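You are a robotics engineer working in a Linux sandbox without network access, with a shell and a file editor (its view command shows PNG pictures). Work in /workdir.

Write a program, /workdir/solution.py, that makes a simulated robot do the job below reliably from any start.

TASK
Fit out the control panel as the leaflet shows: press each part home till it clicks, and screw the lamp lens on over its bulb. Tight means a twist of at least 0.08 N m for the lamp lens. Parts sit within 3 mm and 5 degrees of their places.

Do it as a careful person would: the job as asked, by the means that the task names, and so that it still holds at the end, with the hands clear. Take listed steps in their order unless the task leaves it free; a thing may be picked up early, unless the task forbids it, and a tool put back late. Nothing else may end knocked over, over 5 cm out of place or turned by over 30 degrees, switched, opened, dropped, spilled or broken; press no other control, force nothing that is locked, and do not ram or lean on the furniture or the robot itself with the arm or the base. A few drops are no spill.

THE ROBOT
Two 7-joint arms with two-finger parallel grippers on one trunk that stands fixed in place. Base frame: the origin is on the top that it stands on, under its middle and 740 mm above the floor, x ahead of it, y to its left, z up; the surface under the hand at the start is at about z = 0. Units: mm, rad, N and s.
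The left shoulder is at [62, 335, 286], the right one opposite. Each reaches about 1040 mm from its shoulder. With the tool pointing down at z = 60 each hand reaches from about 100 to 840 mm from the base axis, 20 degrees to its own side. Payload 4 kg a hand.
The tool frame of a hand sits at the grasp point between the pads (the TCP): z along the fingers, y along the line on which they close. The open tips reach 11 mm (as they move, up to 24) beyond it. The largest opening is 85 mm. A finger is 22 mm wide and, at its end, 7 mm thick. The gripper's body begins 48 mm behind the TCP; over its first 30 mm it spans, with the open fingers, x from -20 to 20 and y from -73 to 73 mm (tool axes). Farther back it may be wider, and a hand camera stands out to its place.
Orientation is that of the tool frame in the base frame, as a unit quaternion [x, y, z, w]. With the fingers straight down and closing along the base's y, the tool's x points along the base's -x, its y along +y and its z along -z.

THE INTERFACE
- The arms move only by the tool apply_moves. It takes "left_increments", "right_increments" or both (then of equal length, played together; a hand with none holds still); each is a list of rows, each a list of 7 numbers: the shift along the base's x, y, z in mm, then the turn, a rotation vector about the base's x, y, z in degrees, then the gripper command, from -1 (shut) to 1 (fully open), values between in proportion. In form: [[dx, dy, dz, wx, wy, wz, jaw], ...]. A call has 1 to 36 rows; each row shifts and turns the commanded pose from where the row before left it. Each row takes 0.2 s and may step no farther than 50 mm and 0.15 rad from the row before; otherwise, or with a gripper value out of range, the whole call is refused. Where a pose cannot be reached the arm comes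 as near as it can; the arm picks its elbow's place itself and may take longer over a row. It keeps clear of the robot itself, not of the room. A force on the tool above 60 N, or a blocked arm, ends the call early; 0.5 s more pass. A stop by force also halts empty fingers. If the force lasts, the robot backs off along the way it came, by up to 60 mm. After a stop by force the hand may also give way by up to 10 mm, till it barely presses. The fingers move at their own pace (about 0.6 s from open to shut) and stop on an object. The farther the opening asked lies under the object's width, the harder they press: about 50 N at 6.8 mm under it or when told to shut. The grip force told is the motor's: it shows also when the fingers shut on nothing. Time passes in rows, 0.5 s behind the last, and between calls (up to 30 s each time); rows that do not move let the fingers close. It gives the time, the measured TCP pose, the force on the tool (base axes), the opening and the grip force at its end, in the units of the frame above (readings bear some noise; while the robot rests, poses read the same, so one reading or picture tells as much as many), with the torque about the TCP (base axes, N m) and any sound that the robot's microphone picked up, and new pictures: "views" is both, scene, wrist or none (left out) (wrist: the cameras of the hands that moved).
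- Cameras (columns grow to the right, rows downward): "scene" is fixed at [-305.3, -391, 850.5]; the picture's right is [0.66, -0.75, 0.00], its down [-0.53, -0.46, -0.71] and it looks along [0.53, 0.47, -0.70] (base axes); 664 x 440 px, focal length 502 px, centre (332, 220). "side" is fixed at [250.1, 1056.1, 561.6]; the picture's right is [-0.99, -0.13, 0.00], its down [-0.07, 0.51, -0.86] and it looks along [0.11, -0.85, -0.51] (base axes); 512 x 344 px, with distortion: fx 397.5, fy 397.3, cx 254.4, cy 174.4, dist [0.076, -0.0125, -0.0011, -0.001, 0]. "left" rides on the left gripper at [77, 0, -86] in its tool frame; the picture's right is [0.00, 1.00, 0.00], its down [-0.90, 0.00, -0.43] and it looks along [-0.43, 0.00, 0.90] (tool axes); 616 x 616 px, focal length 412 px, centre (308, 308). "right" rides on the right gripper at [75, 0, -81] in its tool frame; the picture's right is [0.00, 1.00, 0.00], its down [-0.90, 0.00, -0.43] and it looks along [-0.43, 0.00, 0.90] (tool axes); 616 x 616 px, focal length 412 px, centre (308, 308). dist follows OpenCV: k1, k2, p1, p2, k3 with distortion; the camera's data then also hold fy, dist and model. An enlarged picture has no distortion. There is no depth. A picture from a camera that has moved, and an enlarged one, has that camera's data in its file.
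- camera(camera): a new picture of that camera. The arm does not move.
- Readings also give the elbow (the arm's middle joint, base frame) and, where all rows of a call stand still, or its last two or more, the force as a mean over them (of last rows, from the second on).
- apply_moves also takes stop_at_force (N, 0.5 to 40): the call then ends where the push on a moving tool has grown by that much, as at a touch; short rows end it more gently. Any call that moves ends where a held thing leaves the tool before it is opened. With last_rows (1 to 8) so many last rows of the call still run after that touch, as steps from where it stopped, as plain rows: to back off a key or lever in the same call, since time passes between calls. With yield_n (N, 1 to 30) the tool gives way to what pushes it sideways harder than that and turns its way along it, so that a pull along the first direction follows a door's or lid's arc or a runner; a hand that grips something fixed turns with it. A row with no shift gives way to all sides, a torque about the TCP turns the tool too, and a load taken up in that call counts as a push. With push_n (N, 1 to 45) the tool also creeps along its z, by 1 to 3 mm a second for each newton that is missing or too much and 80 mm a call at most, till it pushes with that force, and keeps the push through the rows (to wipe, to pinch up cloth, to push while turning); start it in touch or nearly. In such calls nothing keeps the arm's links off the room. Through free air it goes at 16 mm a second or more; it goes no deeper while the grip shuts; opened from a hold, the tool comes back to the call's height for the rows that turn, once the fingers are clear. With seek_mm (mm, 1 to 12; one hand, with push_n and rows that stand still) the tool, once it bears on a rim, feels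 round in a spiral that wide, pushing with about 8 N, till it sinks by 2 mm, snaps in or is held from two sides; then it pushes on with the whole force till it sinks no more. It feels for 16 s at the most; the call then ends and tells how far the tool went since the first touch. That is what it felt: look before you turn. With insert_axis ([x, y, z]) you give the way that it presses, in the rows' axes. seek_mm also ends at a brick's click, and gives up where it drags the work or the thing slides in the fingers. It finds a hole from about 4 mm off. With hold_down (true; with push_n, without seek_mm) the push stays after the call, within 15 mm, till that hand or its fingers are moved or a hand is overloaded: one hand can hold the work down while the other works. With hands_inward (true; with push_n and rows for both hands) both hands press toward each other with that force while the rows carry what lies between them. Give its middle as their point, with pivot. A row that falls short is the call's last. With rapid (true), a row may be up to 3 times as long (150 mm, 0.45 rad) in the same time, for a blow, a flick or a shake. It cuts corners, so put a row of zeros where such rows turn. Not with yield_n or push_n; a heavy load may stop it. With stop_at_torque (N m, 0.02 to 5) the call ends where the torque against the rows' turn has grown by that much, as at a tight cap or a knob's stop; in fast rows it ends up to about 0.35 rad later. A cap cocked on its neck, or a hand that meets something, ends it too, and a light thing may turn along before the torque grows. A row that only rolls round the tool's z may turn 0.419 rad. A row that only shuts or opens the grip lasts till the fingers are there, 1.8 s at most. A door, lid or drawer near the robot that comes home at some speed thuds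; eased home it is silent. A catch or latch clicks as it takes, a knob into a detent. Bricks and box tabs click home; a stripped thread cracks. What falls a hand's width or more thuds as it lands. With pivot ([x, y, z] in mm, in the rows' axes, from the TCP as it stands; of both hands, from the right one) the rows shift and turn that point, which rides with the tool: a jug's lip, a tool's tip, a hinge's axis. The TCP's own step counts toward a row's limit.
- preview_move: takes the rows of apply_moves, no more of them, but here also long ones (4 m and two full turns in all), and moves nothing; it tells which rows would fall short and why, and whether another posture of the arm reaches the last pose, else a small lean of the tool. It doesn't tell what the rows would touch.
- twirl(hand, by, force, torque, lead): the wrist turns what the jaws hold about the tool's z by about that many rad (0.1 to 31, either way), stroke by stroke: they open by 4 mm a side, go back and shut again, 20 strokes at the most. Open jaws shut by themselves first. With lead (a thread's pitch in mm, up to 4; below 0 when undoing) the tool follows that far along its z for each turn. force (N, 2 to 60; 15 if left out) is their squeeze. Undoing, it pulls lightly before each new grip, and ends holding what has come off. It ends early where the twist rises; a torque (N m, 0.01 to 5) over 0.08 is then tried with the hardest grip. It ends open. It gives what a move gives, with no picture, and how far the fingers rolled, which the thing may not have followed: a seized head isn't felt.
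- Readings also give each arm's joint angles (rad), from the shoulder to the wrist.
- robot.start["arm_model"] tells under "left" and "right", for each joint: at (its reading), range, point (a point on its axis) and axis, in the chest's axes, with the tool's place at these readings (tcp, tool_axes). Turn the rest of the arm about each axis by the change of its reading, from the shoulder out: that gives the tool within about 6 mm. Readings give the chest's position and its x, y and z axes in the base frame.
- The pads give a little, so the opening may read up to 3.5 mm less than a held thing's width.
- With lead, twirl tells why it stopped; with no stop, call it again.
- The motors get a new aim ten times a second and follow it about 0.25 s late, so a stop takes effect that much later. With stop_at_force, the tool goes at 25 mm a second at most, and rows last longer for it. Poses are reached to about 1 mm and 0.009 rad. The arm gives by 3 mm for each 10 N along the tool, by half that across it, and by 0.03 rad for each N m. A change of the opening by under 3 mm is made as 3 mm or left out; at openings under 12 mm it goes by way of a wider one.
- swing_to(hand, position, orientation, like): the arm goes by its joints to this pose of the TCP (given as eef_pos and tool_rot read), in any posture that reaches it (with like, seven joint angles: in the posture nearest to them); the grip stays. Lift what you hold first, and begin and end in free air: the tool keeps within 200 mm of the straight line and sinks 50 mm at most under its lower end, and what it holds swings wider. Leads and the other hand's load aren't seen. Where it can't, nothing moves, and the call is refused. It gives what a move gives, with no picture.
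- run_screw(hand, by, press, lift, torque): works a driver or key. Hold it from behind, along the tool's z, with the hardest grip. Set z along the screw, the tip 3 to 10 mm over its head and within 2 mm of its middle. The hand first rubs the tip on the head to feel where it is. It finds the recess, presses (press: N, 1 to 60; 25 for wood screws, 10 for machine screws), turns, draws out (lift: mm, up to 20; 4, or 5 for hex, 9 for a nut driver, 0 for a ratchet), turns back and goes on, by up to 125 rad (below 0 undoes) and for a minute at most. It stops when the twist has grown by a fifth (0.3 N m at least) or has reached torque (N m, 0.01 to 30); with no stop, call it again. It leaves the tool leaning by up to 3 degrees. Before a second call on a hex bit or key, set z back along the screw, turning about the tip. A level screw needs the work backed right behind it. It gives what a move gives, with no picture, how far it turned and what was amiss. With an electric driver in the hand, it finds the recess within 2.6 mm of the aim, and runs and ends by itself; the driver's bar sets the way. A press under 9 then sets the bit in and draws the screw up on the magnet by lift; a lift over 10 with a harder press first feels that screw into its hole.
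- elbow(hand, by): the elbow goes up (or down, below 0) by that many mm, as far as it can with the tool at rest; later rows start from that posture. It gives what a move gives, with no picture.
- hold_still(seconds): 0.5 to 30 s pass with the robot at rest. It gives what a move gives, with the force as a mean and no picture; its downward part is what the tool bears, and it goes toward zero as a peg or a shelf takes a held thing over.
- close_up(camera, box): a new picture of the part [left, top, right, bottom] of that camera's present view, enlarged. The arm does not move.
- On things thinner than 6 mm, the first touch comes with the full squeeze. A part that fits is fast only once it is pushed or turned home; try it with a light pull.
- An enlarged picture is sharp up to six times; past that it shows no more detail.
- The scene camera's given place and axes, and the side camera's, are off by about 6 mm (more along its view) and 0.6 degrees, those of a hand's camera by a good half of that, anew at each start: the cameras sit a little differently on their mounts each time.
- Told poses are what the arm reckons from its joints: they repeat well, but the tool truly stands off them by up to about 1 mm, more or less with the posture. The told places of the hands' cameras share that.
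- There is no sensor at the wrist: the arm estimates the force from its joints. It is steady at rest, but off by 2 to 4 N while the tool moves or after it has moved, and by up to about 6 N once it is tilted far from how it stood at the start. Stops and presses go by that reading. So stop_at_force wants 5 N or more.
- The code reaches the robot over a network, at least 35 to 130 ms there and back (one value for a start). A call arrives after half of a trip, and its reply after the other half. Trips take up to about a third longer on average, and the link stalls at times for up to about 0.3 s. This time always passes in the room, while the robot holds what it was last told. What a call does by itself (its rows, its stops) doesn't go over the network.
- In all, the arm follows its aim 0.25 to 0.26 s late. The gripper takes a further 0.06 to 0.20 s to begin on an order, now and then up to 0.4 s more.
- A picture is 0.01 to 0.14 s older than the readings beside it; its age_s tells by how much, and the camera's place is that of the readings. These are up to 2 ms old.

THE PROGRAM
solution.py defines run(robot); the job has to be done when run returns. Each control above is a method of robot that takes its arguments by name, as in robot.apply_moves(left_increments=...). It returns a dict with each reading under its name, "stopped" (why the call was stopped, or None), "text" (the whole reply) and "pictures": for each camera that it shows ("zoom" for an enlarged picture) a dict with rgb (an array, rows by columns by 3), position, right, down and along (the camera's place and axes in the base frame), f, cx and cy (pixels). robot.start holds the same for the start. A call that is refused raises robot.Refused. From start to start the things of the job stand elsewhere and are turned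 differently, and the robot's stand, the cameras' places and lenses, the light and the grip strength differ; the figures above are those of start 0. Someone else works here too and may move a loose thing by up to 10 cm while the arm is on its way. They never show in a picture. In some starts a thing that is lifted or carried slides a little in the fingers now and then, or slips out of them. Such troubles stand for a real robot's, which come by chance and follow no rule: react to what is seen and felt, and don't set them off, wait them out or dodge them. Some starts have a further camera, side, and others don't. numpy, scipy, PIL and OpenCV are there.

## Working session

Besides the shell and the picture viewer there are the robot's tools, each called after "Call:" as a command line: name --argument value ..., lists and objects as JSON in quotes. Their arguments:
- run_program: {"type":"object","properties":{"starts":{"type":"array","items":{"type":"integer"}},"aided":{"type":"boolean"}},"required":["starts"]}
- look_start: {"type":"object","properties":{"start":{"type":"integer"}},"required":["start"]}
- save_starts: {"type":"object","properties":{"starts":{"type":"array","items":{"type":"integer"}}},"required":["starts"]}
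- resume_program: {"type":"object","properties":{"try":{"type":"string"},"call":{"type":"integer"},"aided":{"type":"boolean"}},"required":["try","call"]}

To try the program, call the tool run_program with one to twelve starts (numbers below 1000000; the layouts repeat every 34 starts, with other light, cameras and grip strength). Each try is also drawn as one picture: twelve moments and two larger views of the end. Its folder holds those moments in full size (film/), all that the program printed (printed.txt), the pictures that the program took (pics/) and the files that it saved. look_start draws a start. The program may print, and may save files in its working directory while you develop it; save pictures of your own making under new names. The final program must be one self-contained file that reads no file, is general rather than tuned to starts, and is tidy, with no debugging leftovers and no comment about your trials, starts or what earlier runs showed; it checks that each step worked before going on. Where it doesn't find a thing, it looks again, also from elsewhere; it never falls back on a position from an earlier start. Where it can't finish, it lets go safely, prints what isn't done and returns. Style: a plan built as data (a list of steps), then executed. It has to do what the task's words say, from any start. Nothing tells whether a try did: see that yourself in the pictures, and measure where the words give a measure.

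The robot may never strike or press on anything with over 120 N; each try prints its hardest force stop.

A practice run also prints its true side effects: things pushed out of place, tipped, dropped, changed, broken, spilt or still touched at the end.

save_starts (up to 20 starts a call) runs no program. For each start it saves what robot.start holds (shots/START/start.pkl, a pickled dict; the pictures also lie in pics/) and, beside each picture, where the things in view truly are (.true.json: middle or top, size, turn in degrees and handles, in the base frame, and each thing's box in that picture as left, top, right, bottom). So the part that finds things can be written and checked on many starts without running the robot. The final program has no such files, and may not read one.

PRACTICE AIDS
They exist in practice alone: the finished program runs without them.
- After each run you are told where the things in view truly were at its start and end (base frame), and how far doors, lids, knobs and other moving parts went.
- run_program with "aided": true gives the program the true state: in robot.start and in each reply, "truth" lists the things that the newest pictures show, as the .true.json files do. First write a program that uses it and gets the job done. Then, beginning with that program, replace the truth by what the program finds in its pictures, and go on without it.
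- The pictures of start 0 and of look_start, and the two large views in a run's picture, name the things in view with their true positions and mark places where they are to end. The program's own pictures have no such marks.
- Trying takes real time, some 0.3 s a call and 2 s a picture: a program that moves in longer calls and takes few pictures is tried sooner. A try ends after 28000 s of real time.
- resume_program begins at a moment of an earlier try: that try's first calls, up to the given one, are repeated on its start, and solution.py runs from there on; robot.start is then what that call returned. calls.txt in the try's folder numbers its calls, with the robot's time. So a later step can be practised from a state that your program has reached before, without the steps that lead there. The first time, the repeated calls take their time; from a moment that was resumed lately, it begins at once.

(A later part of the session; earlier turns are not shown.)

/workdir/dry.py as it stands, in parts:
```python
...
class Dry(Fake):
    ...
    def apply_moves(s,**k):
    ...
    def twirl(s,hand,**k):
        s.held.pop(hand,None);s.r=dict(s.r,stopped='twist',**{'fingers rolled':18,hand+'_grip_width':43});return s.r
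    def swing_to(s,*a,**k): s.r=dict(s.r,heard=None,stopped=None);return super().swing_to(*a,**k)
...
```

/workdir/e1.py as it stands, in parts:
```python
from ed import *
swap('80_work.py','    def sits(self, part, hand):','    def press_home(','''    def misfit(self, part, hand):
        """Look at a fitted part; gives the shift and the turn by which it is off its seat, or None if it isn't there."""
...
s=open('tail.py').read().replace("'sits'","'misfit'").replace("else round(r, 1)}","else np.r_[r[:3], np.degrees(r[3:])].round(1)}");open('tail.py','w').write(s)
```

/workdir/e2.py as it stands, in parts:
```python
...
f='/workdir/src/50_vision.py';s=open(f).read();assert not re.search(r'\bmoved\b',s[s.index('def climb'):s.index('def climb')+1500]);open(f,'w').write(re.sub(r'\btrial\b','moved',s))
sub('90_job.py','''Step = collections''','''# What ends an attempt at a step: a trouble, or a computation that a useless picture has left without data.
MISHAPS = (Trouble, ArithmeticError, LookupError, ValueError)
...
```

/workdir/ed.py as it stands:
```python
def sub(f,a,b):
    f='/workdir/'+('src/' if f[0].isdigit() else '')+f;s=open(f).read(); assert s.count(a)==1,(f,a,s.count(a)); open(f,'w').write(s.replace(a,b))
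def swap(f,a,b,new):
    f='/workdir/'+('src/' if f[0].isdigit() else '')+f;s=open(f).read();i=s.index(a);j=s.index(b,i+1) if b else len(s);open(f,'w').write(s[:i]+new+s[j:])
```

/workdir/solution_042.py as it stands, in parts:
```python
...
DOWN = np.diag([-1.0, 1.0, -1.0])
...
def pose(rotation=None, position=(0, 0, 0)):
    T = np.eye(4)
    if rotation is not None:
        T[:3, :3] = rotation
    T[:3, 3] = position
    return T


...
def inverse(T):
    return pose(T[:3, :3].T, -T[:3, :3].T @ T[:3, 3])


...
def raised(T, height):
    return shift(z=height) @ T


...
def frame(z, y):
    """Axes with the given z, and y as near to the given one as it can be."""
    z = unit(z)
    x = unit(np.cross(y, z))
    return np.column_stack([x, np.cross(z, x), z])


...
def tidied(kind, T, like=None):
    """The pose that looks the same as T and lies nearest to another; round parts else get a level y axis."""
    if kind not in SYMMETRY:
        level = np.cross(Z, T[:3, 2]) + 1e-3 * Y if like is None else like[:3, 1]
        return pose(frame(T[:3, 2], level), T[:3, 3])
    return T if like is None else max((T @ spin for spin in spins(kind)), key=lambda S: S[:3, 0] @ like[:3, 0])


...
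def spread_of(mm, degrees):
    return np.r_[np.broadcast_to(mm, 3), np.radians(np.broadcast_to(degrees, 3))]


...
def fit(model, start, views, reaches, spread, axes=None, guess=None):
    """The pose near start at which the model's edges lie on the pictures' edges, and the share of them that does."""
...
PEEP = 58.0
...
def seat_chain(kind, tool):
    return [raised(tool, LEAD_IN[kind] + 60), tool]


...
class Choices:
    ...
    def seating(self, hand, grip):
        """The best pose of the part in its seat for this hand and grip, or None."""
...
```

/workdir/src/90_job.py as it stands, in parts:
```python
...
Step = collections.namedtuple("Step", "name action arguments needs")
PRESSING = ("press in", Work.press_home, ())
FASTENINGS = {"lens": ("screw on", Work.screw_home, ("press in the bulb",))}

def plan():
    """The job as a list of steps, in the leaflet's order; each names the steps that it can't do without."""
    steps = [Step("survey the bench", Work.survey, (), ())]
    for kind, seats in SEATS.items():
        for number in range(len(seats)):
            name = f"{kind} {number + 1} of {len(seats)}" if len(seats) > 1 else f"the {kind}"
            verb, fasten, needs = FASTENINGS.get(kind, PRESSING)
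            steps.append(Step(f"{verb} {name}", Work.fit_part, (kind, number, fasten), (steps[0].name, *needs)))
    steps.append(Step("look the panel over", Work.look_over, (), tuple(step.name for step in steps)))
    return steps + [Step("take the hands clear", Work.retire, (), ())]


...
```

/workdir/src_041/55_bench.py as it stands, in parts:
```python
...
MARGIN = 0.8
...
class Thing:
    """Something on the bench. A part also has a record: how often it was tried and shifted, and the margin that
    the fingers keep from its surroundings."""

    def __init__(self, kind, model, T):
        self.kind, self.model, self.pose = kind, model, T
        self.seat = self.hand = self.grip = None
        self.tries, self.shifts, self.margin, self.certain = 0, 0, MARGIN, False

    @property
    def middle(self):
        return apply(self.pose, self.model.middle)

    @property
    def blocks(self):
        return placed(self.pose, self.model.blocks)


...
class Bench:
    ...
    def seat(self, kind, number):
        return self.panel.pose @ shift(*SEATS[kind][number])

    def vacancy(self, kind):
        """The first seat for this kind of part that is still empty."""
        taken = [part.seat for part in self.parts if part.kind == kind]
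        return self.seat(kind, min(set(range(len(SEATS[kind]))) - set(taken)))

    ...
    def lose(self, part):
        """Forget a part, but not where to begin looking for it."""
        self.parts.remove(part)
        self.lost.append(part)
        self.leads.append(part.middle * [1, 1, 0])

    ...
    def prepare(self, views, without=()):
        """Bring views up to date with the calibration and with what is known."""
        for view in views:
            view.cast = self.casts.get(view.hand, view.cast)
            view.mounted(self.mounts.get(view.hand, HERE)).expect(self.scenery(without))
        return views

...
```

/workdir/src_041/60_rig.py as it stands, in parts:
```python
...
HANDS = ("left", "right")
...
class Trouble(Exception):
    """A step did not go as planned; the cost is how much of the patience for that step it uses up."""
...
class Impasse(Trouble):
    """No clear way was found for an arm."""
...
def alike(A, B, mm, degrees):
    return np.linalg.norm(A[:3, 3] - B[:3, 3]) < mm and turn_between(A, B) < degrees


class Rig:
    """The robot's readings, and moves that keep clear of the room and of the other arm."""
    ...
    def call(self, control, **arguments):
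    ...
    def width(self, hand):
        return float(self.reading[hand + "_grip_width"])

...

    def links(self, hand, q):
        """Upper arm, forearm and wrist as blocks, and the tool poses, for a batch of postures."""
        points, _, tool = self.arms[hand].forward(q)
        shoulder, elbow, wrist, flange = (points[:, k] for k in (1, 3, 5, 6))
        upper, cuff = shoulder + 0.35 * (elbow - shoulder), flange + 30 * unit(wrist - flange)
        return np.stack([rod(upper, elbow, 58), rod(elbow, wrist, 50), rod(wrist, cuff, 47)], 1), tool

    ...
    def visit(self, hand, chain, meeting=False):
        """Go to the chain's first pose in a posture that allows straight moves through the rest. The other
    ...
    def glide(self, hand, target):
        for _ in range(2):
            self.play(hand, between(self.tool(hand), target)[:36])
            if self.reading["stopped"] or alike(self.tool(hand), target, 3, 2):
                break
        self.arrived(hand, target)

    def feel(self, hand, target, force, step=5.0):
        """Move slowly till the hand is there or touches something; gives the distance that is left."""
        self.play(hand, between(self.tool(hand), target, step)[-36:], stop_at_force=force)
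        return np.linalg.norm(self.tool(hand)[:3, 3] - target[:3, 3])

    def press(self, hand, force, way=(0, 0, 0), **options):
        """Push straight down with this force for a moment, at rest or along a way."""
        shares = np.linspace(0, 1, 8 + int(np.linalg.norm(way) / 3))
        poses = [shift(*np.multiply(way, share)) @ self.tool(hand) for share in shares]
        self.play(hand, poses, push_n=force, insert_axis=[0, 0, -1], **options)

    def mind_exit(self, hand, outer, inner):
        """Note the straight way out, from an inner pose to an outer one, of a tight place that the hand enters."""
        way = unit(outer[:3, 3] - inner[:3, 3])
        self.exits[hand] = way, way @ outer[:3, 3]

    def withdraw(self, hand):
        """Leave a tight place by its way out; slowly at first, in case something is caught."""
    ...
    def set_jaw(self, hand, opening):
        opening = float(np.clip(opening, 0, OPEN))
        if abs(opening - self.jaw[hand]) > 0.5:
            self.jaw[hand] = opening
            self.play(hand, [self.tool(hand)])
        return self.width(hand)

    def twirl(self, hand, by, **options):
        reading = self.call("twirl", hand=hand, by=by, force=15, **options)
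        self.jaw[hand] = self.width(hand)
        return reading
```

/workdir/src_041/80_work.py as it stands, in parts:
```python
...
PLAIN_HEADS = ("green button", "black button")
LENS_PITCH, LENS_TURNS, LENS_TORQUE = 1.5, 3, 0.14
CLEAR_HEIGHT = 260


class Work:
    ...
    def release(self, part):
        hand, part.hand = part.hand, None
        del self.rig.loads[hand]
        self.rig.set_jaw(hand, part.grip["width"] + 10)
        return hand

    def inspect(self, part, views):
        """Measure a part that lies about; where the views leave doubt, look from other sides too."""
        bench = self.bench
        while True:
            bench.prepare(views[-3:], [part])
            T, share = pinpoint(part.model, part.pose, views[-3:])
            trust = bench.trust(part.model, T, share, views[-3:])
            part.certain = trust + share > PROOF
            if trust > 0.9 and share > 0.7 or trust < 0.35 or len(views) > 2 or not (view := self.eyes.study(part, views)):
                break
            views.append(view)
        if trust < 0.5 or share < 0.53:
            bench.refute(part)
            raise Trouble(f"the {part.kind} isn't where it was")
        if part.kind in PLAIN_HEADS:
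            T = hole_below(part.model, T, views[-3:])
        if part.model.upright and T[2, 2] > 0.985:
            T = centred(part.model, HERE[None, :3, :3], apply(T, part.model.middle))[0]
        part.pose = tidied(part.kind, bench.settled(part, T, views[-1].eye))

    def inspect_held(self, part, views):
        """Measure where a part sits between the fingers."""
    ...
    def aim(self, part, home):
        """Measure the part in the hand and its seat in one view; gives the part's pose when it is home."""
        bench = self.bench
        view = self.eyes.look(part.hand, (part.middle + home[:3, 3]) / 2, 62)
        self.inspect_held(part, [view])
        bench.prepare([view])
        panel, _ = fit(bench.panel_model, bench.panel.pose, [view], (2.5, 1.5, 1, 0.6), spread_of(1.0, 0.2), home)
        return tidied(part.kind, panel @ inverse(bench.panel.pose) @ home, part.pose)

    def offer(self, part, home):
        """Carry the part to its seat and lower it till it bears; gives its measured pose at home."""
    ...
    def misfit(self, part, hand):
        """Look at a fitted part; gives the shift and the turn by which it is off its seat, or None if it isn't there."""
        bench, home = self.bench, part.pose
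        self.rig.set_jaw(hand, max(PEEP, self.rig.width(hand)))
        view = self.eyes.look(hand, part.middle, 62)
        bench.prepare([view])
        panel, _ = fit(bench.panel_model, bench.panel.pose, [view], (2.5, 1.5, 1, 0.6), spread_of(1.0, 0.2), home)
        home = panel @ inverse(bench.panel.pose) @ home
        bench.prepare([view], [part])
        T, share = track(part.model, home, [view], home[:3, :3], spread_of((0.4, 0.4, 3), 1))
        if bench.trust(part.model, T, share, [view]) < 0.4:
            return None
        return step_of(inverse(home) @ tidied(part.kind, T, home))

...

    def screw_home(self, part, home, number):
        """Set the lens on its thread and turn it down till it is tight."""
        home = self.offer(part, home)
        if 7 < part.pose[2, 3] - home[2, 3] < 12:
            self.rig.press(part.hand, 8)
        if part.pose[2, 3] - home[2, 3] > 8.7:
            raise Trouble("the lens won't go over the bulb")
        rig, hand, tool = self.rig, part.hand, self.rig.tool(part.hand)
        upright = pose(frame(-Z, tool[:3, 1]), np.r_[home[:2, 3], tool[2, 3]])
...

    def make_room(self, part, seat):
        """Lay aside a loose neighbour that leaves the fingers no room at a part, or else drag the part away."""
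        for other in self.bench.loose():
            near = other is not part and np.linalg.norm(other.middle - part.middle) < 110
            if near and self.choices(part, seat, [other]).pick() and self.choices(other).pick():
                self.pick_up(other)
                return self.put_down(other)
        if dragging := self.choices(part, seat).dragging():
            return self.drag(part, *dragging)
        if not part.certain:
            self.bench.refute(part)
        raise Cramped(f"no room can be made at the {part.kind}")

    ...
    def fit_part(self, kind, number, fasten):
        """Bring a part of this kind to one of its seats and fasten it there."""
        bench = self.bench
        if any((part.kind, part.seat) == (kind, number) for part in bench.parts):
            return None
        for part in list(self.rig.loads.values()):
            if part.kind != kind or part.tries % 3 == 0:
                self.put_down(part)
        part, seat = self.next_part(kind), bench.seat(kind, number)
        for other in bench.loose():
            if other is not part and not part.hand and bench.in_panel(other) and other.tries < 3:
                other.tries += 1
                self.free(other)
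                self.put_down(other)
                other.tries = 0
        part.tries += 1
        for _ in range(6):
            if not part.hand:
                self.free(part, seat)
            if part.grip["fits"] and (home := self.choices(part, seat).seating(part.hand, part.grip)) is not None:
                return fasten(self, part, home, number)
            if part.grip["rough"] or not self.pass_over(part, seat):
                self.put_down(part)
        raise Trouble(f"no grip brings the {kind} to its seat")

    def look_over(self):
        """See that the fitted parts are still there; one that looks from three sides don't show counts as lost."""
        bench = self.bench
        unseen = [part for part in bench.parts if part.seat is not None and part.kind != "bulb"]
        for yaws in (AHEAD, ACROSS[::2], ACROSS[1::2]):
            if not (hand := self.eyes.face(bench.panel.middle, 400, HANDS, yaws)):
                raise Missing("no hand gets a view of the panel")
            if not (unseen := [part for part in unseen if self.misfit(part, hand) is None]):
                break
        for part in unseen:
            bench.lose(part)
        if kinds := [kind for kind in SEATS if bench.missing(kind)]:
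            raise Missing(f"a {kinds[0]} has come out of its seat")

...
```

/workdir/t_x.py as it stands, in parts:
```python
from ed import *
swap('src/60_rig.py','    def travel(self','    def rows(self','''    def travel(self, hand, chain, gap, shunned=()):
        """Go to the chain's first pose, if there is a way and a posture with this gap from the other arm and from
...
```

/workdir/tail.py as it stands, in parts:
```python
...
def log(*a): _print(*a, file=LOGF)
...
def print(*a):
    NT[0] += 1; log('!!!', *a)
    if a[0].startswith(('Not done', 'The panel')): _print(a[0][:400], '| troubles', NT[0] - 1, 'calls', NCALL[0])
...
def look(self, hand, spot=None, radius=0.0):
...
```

```bash
cd /workdir
sed -n 1,125p src/65_choices.py; sed -n '/^def grips_of/,/^@/p' src/45_grips.py | head -50; sed -n '/^def tidied/,/^def /p' src/45_grips.py
```

```text
# ---- Choosing grips and places ---------------------------------------------------------------------------------------

# How far above its seat a part is when it first can touch the panel's fittings.
LEAD_IN = {"link plug": 8.8, "fuse": 10.5, "timer": 10.0, "relay": 8.2, "bulb": 9.0, "lens": 27.0,
           "green button": 8.3, "black button": 8.3, "red button": 8.3}
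STAND_OFF = 45.0
PEEP = 58.0
STEEPEST = 62.0
STANDS_UPRIGHT = ("relay", "timer", "lens", "green button", "black button", "red button")
STANDS_ON_TOP = ("link plug", "fuse", "relay", "timer", "green button", "black button")


def pick_chain(tool):
    """The straight way in to a grip, from where the hand looks at the part."""
    return [backed(tool, max(70, (92 - tool[2, 3]) / -tool[2, 2])), tool]


def seat_chain(kind, tool):
    return [raised(tool, LEAD_IN[kind] + 60), tool]


def fingertips(point, slant, yaw=0):
    """The tool's pose at which the lowest edge of its shut fingers lies at a point."""
    R = turn(Z, yaw) @ turn(Y, slant) @ DOWN
    return pose(R, point - R @ [-10 * np.sign(R[2, 0].round(3)), 0, tip_reach(0)])


def over_bench(grips, T):
    """Which grips on a part at the pose T keep the gripper off the bench's top."""
    good, up = np.zeros(len(grips), bool), (T @ grips["pose"])[:, 2]
    for width in np.unique(grips["width"]):
        own, blocks = grips["width"] == width, closing_blocks(width, 5)
        low = up[own, 3:] + up[own, :3] @ blocks[:, :3].T - blocks[:, 15]
        for k in range(3):
            low -= np.abs(up[own, :3] @ blocks[:, 3 * k + 3:3 * k + 6].T) * blocks[:, 12 + k]
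        good[own] = (low[:, :2].min(1) > 1.5) & (low[:, 2:].min(1) > 6)
    return good


def layings(part, grip, steady=True):
    """The poses, at the origin, in which a part can be laid down from a grip; the best first. Unless they
    have to be steady, the last are those from which it will topple."""
    closing, back, options = grip["pose"][:3, 1], -grip["pose"][:3, 2], []
    rolls = part.kind not in SYMMETRY
    sides = [back * [1, 1, 0] + 0.01 * np.cross(Z, closing) + 1e-4 * X] if rolls else [X, Y]
    ups = [(Z, part.kind in STANDS_UPRIGHT, 1.5), (-Z, part.kind in STANDS_ON_TOP, -1.5), (back, grip["rough"], -3)]
    for up, stands, merit in ups + [(s * side, True, -rolls) for side in sides for s in (1, -1)]:
        R = frame(up, closing + 1e-3 * SKEW).T
        T = pose(R, Z * -(part.model.corners @ R[2]).min())
        slant = slant_of(T @ grip["pose"])
        if (stands or not steady) and slant < STEEPEST and over_bench(grip[None], raised(T, 3 if steady else 9))[0]:
            options.append((merit + 9 * stands - slant / 45, T))
    return [T for _, T in sorted(options, key=lambda option: -option[0])]


def best_of_each(grips, scores):
    """The best grip of each attitude and width with its score, the best first."""
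    order = np.argsort(-scores)[:np.isfinite(scores).sum()]
    keys = np.column_stack([grips["pose"][order, :3, 1:3].reshape(-1, 6).round(2) + 0.0, grips["width"][order]])
    return [(scores[k], grips[k]) for k in order[np.sort(np.unique(keys, axis=0, return_index=True)[1])]]


class Choices:
    """Chooses grips, hands and places for bringing one part to one seat, or just out of the way."""

    def __init__(self, rig, bench, part, seat=None, without=()):
        self.rig, self.bench, self.part, self.seat = rig, bench, part, seat
        self.grips = np.concatenate([grips_of(part.kind, part.model), grabs_of(part.model, part.pose)])
        if part.kind in SYMMETRY:
            self.grips = np.concatenate([self.grips, pinches_of(part.model)])
        self.obstacles = np.vstack([bench.obstacles([part, *without]), TRUNK, rig.columns])
        self.fixed, self.costs = rig.fixed(), {}

    def cost(self, hand, chain):
        """The effort of going to a chain of straight moves; infinite where the arm can't follow it."""
        key = hand, *(chain[-1][:3] * [10, 10, 10, 0.05]).round().ravel()
        if key not in self.costs:
            self.costs[key] = (self.rig.posture_for(hand, chain, self.fixed) or [np.inf])[0]
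        return self.costs[key]

    def seating(self, hand, grip):
        """The best pose of the part in its seat for this hand and grip, or None."""
        options = []
        for T in self.seat @ np.array(spins(self.part.kind)):
            cost = self.cost(hand, seat_chain(self.part.kind, T @ grip["pose"]))
            if np.isfinite(cost) and (room := grip_room(grip[None], T, self.obstacles, 4.5, 10)[0]) > 0.5:
                options.append((cost - room / 3, T))
        return min(options, key=lambda option: option[0])[1] if options else None

    def takeover(self, taker, held, like=None):
        """The score and the grip by which a hand best takes the part from the other, to fit it; or None."""
        grips = self.grips[self.grips["fits"]]
        leaving = placed(np.array([backed(held["pose"], d) for d in (0, 15, 40)]), closing_blocks(held["width"], 4.5))
        giver, bulk = np.vstack(leaving), np.vstack(leaving[:, -BULKY:])
        room = grip_room(grips, HERE, giver, 4.5)
        scores = (grips["merit"] + np.minimum(room, 4.5) / 10 - slant_of(grips["pose"]) / 50
                  - 3 * np.maximum(-0.5 - grips["pose"][:, :3, 2] @ held["pose"][:3, 2], 0))
        if like is not None:
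            scores += 0.5 * (turn_between(grips["pose"], like) < 22)
        for score, grip in best_of_each(grips, np.where(room > 1.5, scores, -np.inf))[:14]:
            way = placed(np.array([backed(grip["pose"], d) for d in (12, 28, STAND_OFF)]), closing_blocks(grip["width"], 4.5))
            apart = clearance(way[:, -BULKY:], bulk, 15).min() > 14 and clearance(way, giver, 3).min() > 1.5
            if apart and self.seating(taker, grip) is not None:
                return score, grip
        return None

    def candidates(self, usable, bonus, looking):
        """Grips by which the part can be taken where it lies, with their scores."""
        tools = self.part.pose @ self.grips["pose"]
        scores = self.grips["merit"] + bonus - 0.4 * (slant_of(tools) / 45) ** 2
        if looking:
            scores += 0.15 * (turn_between(tools, self.rig.tool(looking)) < 22)
        usable = np.flatnonzero(usable & (slant_of(tools) < STEEPEST))
        usable = usable[over_bench(self.grips[usable], self.part.pose)]
        room = grip_room(self.grips[usable], self.part.pose, self.obstacles)
        least = np.where(self.grips["rough"][usable], self.part.margin, max(self.part.margin, MARGIN))
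        scores = np.where(room > least, scores[usable] + 0.25 * np.sqrt(np.clip(room, 0, 4)), -np.inf)
        return best_of_each(self.grips[usable], scores)

    def pick(self, looking=None, onward=False):
        """The best hand and grip for picking the part up, and what follows: fit, pass or, unless the grip has to
        lead onward, a mere shift to another place."""
        bare, wide, rough, options = self.grips["bare"], self.grips["width"] > 26, self.grips["rough"], []
        ways = [] if onward else [("shift", ~rough, -0.6 - self.part.shifts), ("shift", rough, -1.0 - self.part.shifts)]
        if self.seat is not None:
def grips_of(kind, model):
    """All ways to hold a part: the tool's pose in the part's frame, the width, how well the pads bear,
    how much of the part's top stays bare, and whether the grip serves for fitting the part."""
    batches, top = [], model.middle[2] + model.size[2] / 2
    for (closing, width, half, span, bounds), angle, side in itertools.product(FACES[kind], range(-165, 181, 15), (1, -1)):
        R = frame(turn(closing, angle) @ -Z, side * closing)
        patch = grid_of(np.linspace(-half, half, 9), np.linspace(*span, 16))
        patch = (patch[..., :1] * np.cross(closing, Z) + patch[..., 1:] * Z) @ R
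        middle, nearest = patch.mean((0, 1)), patch[..., 2].min()
        tips = grid_of(middle[0] + np.arange(-18, 19, 2), [0], nearest + np.arange(4.5, 34, 1.5)).reshape(-1, 3)
        under = patch - tips[:, None, None]
        under = (np.abs(under[..., 0]) < 11) & (under[..., 2] < -0.5)
        even = (under & under[:, ::-1]).mean((1, 2))
        area = 2 * half * np.ptp(span) * ((even + under.mean((1, 2))) / 2 if kind in SYMMETRY else even)
        heights = (tips[:, None] + [[-11, 0, 0], [11, 0, 0], [-11, 0, -37], [11, 0, -37]]) @ R[2]
        good = ((area > min(35, half * np.ptp(span))) & (heights.min(1) > bounds[0]) & (heights.max(1) < bounds[1])
                & (tips[:, 2] - (model.corners @ R[:, 2]).min() < 42))
        aside = np.abs(tips[:, 0] - middle[0])
        batch = np.zeros(good.sum(), GRIP)
        batch["pose"] = poses_of(np.tile(R, (len(tips), 1, 1)), (tips - Z * tip_reach(width)) @ R.T)[good]
        batch["width"] = width
        batch["merit"] = (np.sqrt(np.minimum(area / 320, 1)) - aside / 200)[good]
        batch["bare"] = top - heights.max(1)[good]
        batch["fits"] = (abs(angle) <= (0 if kind == "lens" else 30)) & (aside < 1)[good] & (heights.min(1) > 1.5)[good]
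        batches.append(batch)
    grips = np.concatenate(batches)
    if kind in SYMMETRY:
        return grips
    turns = np.array(spins(kind)[:180 // ROUND]).repeat(len(grips), 0)
    grips = np.tile(grips, 180 // ROUND)
    grips["pose"] = turns @ grips["pose"]
    return grips


def grabs_of(model, T):
    """Rough grips with level pads, across whatever the part presents; they only serve to shift it."""
    corners, middle, batches = apply(T, model.corners), apply(T, model.middle), []
    offsets = grid_of((-8, -4, 0, 4, 8), [0], (2.5, 4, 6, 9)).reshape(-1, 3)
    for yaw, lean in itertools.product(range(0, 360, 15), (0, 20, -20, 35, -35)):
        R = turn(Z, yaw) @ turn(Y, lean) @ DOWN
        across = (corners - middle) @ R[:, 1]
        if (width := 2 * math.ceil(np.ptp(across) / 2)) < OPEN - 12:
            places = middle + (offsets + [0, (across.max() + across.min()) / 2, -tip_reach(width)]) @ R.T
            batch = np.zeros(len(offsets), GRIP)
            batch["pose"], batch["width"], batch["rough"] = inverse(T) @ poses_of([R] * len(offsets), places), width, True
            batch["merit"] = offsets[:, 2] / 30 - np.abs(offsets[:, 0]) / 40 - width / 100 - abs(lean) / 200
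            batches.append(batch)
    return np.concatenate(batches)


def tidied(kind, T, like=None):
    """The pose that looks the same as T and lies nearest to another; round parts else get a level y axis."""
    if kind not in SYMMETRY:
        level = np.cross(Z, T[:3, 2]) + 1e-3 * Y if like is None else like[:3, 1]
        return pose(frame(T[:3, 2], level), T[:3, 3])
    return T if like is None else max((T @ spin for spin in spins(kind)), key=lambda S: S[:3, 0] @ like[:3, 0])


@functools.cache
def grips_of(kind, model):
```

```bash
cd /workdir && cat > solution.py <<'E'
def show(tag, r):
    h = "left"
    print(tag, round(r["clock"], 1), r[h + "_eef_pos"], r[h + "_force"], r[h + "_grip_width"], r[h + "_finger_force"], r[h + "_elbow"], r["stopped"], r.get("fingers rolled"), r.get("strokes"), r.get("heard"), [(t['centre'], t['tilt']) for t in r.get('truth') or [] if 'lens' in t['name']])
def run(robot):
    h = "left"
    show("start", robot.start)
    show("undo", robot.twirl(hand=h, by=-21.8, force=15, lead=-1.5))
    show("undo", robot.twirl(hand=h, by=-3, force=15, lead=-1.5))
    show("open", robot.apply_moves(left_increments=[[0,0,0,0,0,0,0]], views="both"))
    show("up", robot.apply_moves(left_increments=[[0,0,30,0,0,0,0]]*2, views="both"))
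    for by, o in ((7, dict(torque=.14, lead=1.5)), (-7, dict(lead=-1.5))):
        try: show("air", robot.twirl(hand=h, by=by, force=15, **o))
        except robot.Refused as e: print("refused", e)
E
```

```text
(no output)
```

Call:
resume_program --try "044_start5034" --call 515 --aided true

```text
start 5034: the program ran to its end; ended at 1148 s after 6 calls; force stops 0; side effects: none; picture: runs/046_start5034/film.png
truly, at the start (base frame, mm): porcelain fuse middle [450.0, 423.0, 12.0], turned 10.0 degrees; porcelain fuse middle [513.0, 278.0, 12.0], turned -124.0 degrees; porcelain fuse middle [422.0, 179.0, 13.0], turned 59.0 degrees; link plug middle [476.0, 63.0, 7.0], turned -108.0 degrees; link plug middle [156.0, 211.0, 7.0], turned 123.0 degrees; blue relay middle [194.0, -260.0, 11.0], turned 70.0 degrees; blue relay middle [246.0, -322.0, 11.0], turned -76.0 degrees; blue relay middle [132.0, -406.0, 11.0], turned -82.0 degrees; brake timer middle [101.0, -5.0, 22.0], turned -122.0 degrees; pilot bulb middle [282.0, -218.0, 7.0], turned -114.0 degrees; lamp lens middle [355.0, 159.0, 15.0], turned -107.0 degrees; green button head middle [161.0, 77.0, 8.0], turned -120.0 degrees; black button head middle [132.0, -267.0, 8.0], turned 80.0 degrees; red button head middle [178.0, -504.0, 12.0], turned 60.0 degrees; relay holder middle [330.0, -330.0, 9.0], turned -90.0 degrees; leaflet middle [604.0, -23.0, 133.0], turned -84.0 degrees
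truly, at the end (base frame, mm): porcelain fuse middle [388.0, 1.0, 35.0], turned 90.0 degrees; porcelain fuse middle [388.0, 53.0, 35.0], turned 90.0 degrees; porcelain fuse middle [388.0, 105.0, 35.0], turned -90.0 degrees; link plug middle [388.0, -68.0, 30.0], turned -90.0 degrees; link plug middle [388.0, -138.0, 31.0], turned 90.0 degrees; blue relay middle [309.0, 49.0, 41.0], turned -90.0 degrees; blue relay middle [310.0, 105.0, 40.0], turned 90.0 degrees; blue relay middle [310.0, -7.0, 40.0], turned -90.0 degrees; brake timer middle [310.0, -104.0, 47.0], turned -90.0 degrees; lamp lens middle [244.0, 102.0, 50.0], turned 155.0 degrees; green button head middle [161.0, 77.0, 8.0], turned -120.0 degrees; black button head middle [132.0, -267.0, 8.0], turned 80.0 degrees; red button head middle [178.0, -504.0, 12.0], turned 60.0 degrees; fuse holder middle [285.0, 290.0, 9.0], turned -90.0 degrees; leaflet middle [604.0, -23.0, 133.0], turned -84.0 degrees; relay holder middle [330.0, -330.0, 9.0], turned -90.0 degrees
start 1047.8 [243.9, 102.5, 54.1] [0.3, 0.3, 2.0] 42.9 0.1 [227.9, 219.1, 654.9] the twist at the wrist rose to the torque asked for 6.545 5 None [([244.0, 102.0, 46.0], 0)]
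undo 1124.9 [243.8, 102.0, 58.0] [-1.2, -0.3, 3.2] 43.7 0.1 [54.1, 71.1, 618.1] None -17.802 6 None [([244.0, 102.0, 50.0], 0)]
undo 1141.2 [244.3, 102.0, 63.2] [-1.0, -0.1, 1.2] 28.9 46.7 [36.1, 55.9, 604.9] it has come off its thread and is still held -2.094 2 None [([244.0, 102.0, 55.0], 1)]
open 1142.2 [244.3, 102.0, 63.2] [-1.2, -0.2, 1.2] 42.9 0.1 [36.1, 55.9, 604.9] None None None None [([244.0, 102.0, 50.0], 0)]
up 1143.2 [243.8, 102.5, 123.9] [-0.4, -0.7, 2.6] 42.9 0.0 [-20.0, 61.7, 601.0] None None None None [([244.0, 102.0, 50.0], 0)]
air 1145.6 [243.9, 102.5, 123.5] [-0.5, -0.6, 2.3] 0.0 38.4 [-20.0, 62.0, 600.0] the jaws are shut, and hold nothing 0.0 0 None [([244.0, 102.0, 50.0], 0)]
air 1147.7 [243.9, 102.5, 123.5] [-0.7, -0.7, 2.6] 0.0 37.2 [-20.0, 62.0, 600.0] the jaws are shut, and hold nothing 0.0 0 None [([244.0, 102.0, 50.0], 0)]
```

```bash
cd /workdir && cp solution_042.py solution.py
cat > e3.py <<'E'
from ed import *
sub('55_bench.py','''    """Something on the bench. A part also has a record: how often it was tried and shifted, and the margin that
    the fingers keep from its surroundings."""''','''    """Something on the bench. A part also has a record: how often it was tried and shifted, the margin that
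    the fingers keep from its surroundings and, if it has a thread, how far it was turned and whether it is tight."""''')
sub('55_bench.py','''0, 0, MARGIN, False
''','''0, 0, MARGIN, False
        self.turned, self.tight = 0.0, False
''')
sub('55_bench.py','''    def vacancy(self, kind):''','''    def seat_in(self, view, seat):
        """A seat's pose, corrected by where one view shows the panel around it."""
        panel, _ = fit(self.panel_model, self.panel.pose, self.prepare([view]), (2.5, 1.5, 1, 0.6), spread_of(1.0, 0.2), seat)
        return panel @ inverse(self.panel.pose) @ seat

    def fitted(self, kind, number):
        return next((part for part in self.parts if (part.kind, part.seat) == (kind, number)), None)

    def vacancy(self, kind):''')
swap('60_rig.py','    def twirl(self','','''    def twirl(self, hand, by, **options):
        """Turn what is between the fingers; gives how far they rolled, and why they stopped if they did."""
        rolled = self.call("twirl", hand=hand, by=by, force=15, **options).get("fingers rolled", 0)
        self.jaw[hand] = self.width(hand)
        return rolled, self.reading["stopped"] or ("" if abs(rolled) > 1 else "the wrist doesn't roll")
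''')
sub('60_rig.py','''    def links(self, hand, q):''','''    def elbow(self, hand):
        return np.array(self.reading[hand + "_elbow"])

    def links(self, hand, q):''')
sub('80_work.py','''LENS_PITCH, LENS_TURNS, LENS_TORQUE = 1.5, 3, 0.14
CLEAR_HEIGHT = 260
''','''# The lens's thread: its pitch, its length in rad, and the twist in N m that it is tightened to.
PITCH, THREAD, TIGHT = 1.5, 3 * math.tau, 0.14
ELBOW_SAG = 80
CLEAR_HEIGHT = 260
''')
sub('80_work.py','''        bench = self.bench
        view = self.eyes.look(part.hand, (part.middle + home[:3, 3]) / 2, 62)
        self.inspect_held(part, [view])
        bench.prepare([view])
        panel, _ = fit(bench.panel_model, bench.panel.pose, [view], (2.5, 1.5, 1, 0.6), spread_of(1.0, 0.2), home)
        return tidied(part.kind, panel @ inverse(bench.panel.pose) @ home, part.pose)
''','''        view = self.eyes.look(part.hand, (part.middle + home[:3, 3]) / 2, 62)
        self.inspect_held(part, [view])
        return tidied(part.kind, self.bench.seat_in(view, home), part.pose)
''')
sub('80_work.py','''        bench, home = self.bench, part.pose
        self.rig.set_jaw(hand, max(PEEP, self.rig.width(hand)))
        view = self.eyes.look(hand, part.middle, 62)
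        bench.prepare([view])
        panel, _ = fit(bench.panel_model, bench.panel.pose, [view], (2.5, 1.5, 1, 0.6), spread_of(1.0, 0.2), home)
        home = panel @ inverse(bench.panel.pose) @ home
''','''        self.rig.set_jaw(hand, max(PEEP, self.rig.width(hand)))
        bench, view = self.bench, self.eyes.look(hand, part.middle, 62)
        home = bench.seat_in(view, part.pose)
''')
swap('80_work.py','    def screw_home(','    def make_room(','''    def set_on(self, part, home, number):
        """Set the lens on its thread, and turn it down as far as this grip allows."""
        home = self.offer(part, home)
        if 7 < part.pose[2, 3] - home[2, 3] < 12:
            self.rig.press(part.hand, 8)
        if part.pose[2, 3] - home[2, 3] > 8.7:
            raise Trouble("the lens won't go over the bulb")
        rig, hand, tool = self.rig, part.hand, self.rig.tool(part.hand)
        upright = pose(frame(-Z, tool[:3, 1]), np.r_[home[:2, 3], tool[2, 3]])
        if alike(tool, upright, 2, 3):
            del rig.loads[hand]
            part.hand = None
        else:
            self.release(part)
            rig.glide(hand, upright)
        part.pose, part.seat, part.turned = home, number, 0.0
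        part.grip["pose"] = pose(DOWN, Z * part.grip["pose"][2, 3])
        self.turn_down(part, hand)

    def straddle(self, part):
        """Bring open fingers around the lens on its thread, if possible not those that were there last; gives the hand."""
        rig, choices = self.rig, self.choices(part, self.bench.seat(part.kind, part.seat))
        for hand in sorted(HANDS, key=lambda hand: -np.linalg.norm(rig.tool(hand)[:3, 3] - part.middle)):
            if hand not in rig.loads and (home := choices.seating(hand, part.grip)) is not None:
                break
        else:
            raise Impasse("no hand gets at the lens")
        chain = seat_chain(part.kind, home @ part.grip["pose"])
        rig.set_jaw(hand, part.grip["width"] + 12)
        rig.visit(hand, chain)
        rig.mind_exit(hand, *chain)
        part.pose = self.bench.seat_in(self.eyes.look(hand, part.middle, 62), home)
        tool = raised(part.pose @ part.grip["pose"], max(THREAD - part.turned, 0) * PITCH / math.tau)
        if rig.feel(hand, tool, 9) > 3:
            rig.barred.append((hand, tool))
            raise Trouble(f"the {hand} hand met something on its way to the lens")
        return hand

    def turn_down(self, part, hand):
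        """Turn the lens till it is tight, or till the arm, whose elbow wanders as the wrist rolls, needs a rest."""
        rig, stopped, stiff, lowest = self.rig, "", False, self.rig.elbow(hand)[2] - ELBOW_SAG
        while not stopped and rig.elbow(hand)[2] > lowest:
            rolled, stopped = rig.twirl(hand, 7, torque=TIGHT, lead=PITCH)
            part.turned, stiff = part.turned + rolled, "twist" in stopped
            if (part.turned < 0.75 * THREAD) if stiff else (part.turned > 2.2 * THREAD):
                self.unscrew(part, hand)
                raise Trouble("the lens doesn't run on its thread")
        rig.set_jaw(hand, part.grip["width"] + 12)
        rig.withdraw(hand)
        miss = self.misfit(part, hand)
        if stiff:
            part.tight = miss is not None and np.linalg.norm(miss[:2]) < 3 and miss[2] < 3.6 and np.linalg.norm(miss[3:]) < 0.09
            if not part.tight:
                part.turned = 0.0
                raise Trouble("the lens is stiff, but not down in its seat")
        elif miss is None:
            self.bench.lose(part)
            raise Trouble("the lens has left its thread")
        elif stopped:
            raise Trouble(f"the {hand} hand can't turn the lens on: {stopped}")

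    def unscrew(self, part, hand):
        """Turn the lens back; if it comes off, it stays in the hand."""
        rig, part.turned = self.rig, 0.0
        for _ in range(5):
            if stopped := rig.twirl(hand, -7, lead=-PITCH)[1]:
                break
        if "come off" in stopped:
            rig.set_jaw(hand, 0)
            part.seat, part.hand, rig.loads[hand] = None, hand, part
        else:
            rig.set_jaw(hand, part.grip["width"] + 12)

''')
sub('80_work.py','''        if any((part.kind, part.seat) == (kind, number) for part in bench.parts):''','''        if bench.fitted(kind, number):''')
sub('80_work.py','return fasten(self, part, home, number)','return fasten(part, home, number)')
sub('80_work.py','''    def look_over(self):''','''    def press_in(self, kind, number):
        self.fit_part(kind, number, self.press_home)

    def screw_on(self, kind, number):
        """Set a part on its thread, unless it is there already, and take it afresh till it is tight."""
        self.fit_part(kind, number, self.set_on)
        part = self.bench.fitted(kind, number)
        while not part.tight:
            self.turn_down(part, self.straddle(part))

    def look_over(self):''')
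sub('90_job.py','Work.press_home','Work.press_in')
sub('90_job.py','Work.screw_home','Work.screw_on')
sub('90_job.py','verb, fasten, needs','verb, action, needs')
sub('90_job.py','Work.fit_part, (kind, number, fasten)','action, (kind, number)')
E
PYTHONPATH=. python3 e3.py && grep -n -w -E 'PITCH|THREAD|TIGHT|turned' src/*.py | grep -v 80_work | cut -c1-140; grep -n elbow fake.py | head -3
cat > x_lens.py <<'E'
# fault injection for the lens step; only the bulb and the lens are fitted
_plan2 = plan
def plan():
    return [s for s in _plan2() if 'survey' in s.name or 'bulb' in s.name or 'lens' in s.name or 'clear' in s.name]
_twirl = Rig.twirl; NTW = [0]
def twirl(self, hand, by, **o):
    rolled, stopped = _twirl(self, hand, by, **o)
    log('   elbow', self.elbow(hand))
    if by > 0:
        NTW[0] += 1
        mode = int(round(WORK[0].bench.panel.pose[1, 3] / 50)) % 2
        fake = ({1: 'the twist (injected)', 2: 'injected stop'}, {1: 'injected stop', 2: 'injected stop'})[mode].get(NTW[0])
        if fake and not stopped: stopped = fake
    return rolled, stopped
Rig.twirl = twirl
E
sed -i "s/\*\*{'fingers rolled':18,/**{'fingers rolled':18,/" dry.py; timeout 500 python3 dry.py 25 runs/021_start25/ck/77.pkl; ./mk.sh tail.py x_lens.py; awk 'length>130' src/*.py
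```

```text
src/10_geometry.py:5:upright, measured in the fingers beside its seat and pressed in till it clicks; the lens is turned till it is tight.
src/45_grips.py:18:# By how many degrees a part may be turned about its axis and still be the same.
src/50_vision.py:316:    """The pose of a button head, turned over if need be so that the face with the hole is its underside."""
src/50_vision.py:336:    turned = centred(model, first[:3, :3] @ CUBE_TURNS, apply(first, model.middle))
src/50_vision.py:337:    poses, _ = climb(model, np.vstack([turned, poses]), views, spread_of(2.5, 8), 7, 16, keep=0.75)
src/55_bench.py:18:    the fingers keep from its surroundings and, if it has a thread, how far it was turned and whether it is tight."""
src/55_bench.py:24:        self.turned, self.tight = 0.0, False
The panel is fitted out. | troubles 0 calls 420
25 sim 716 calls 420 cpu 54
2818 solution.py
```

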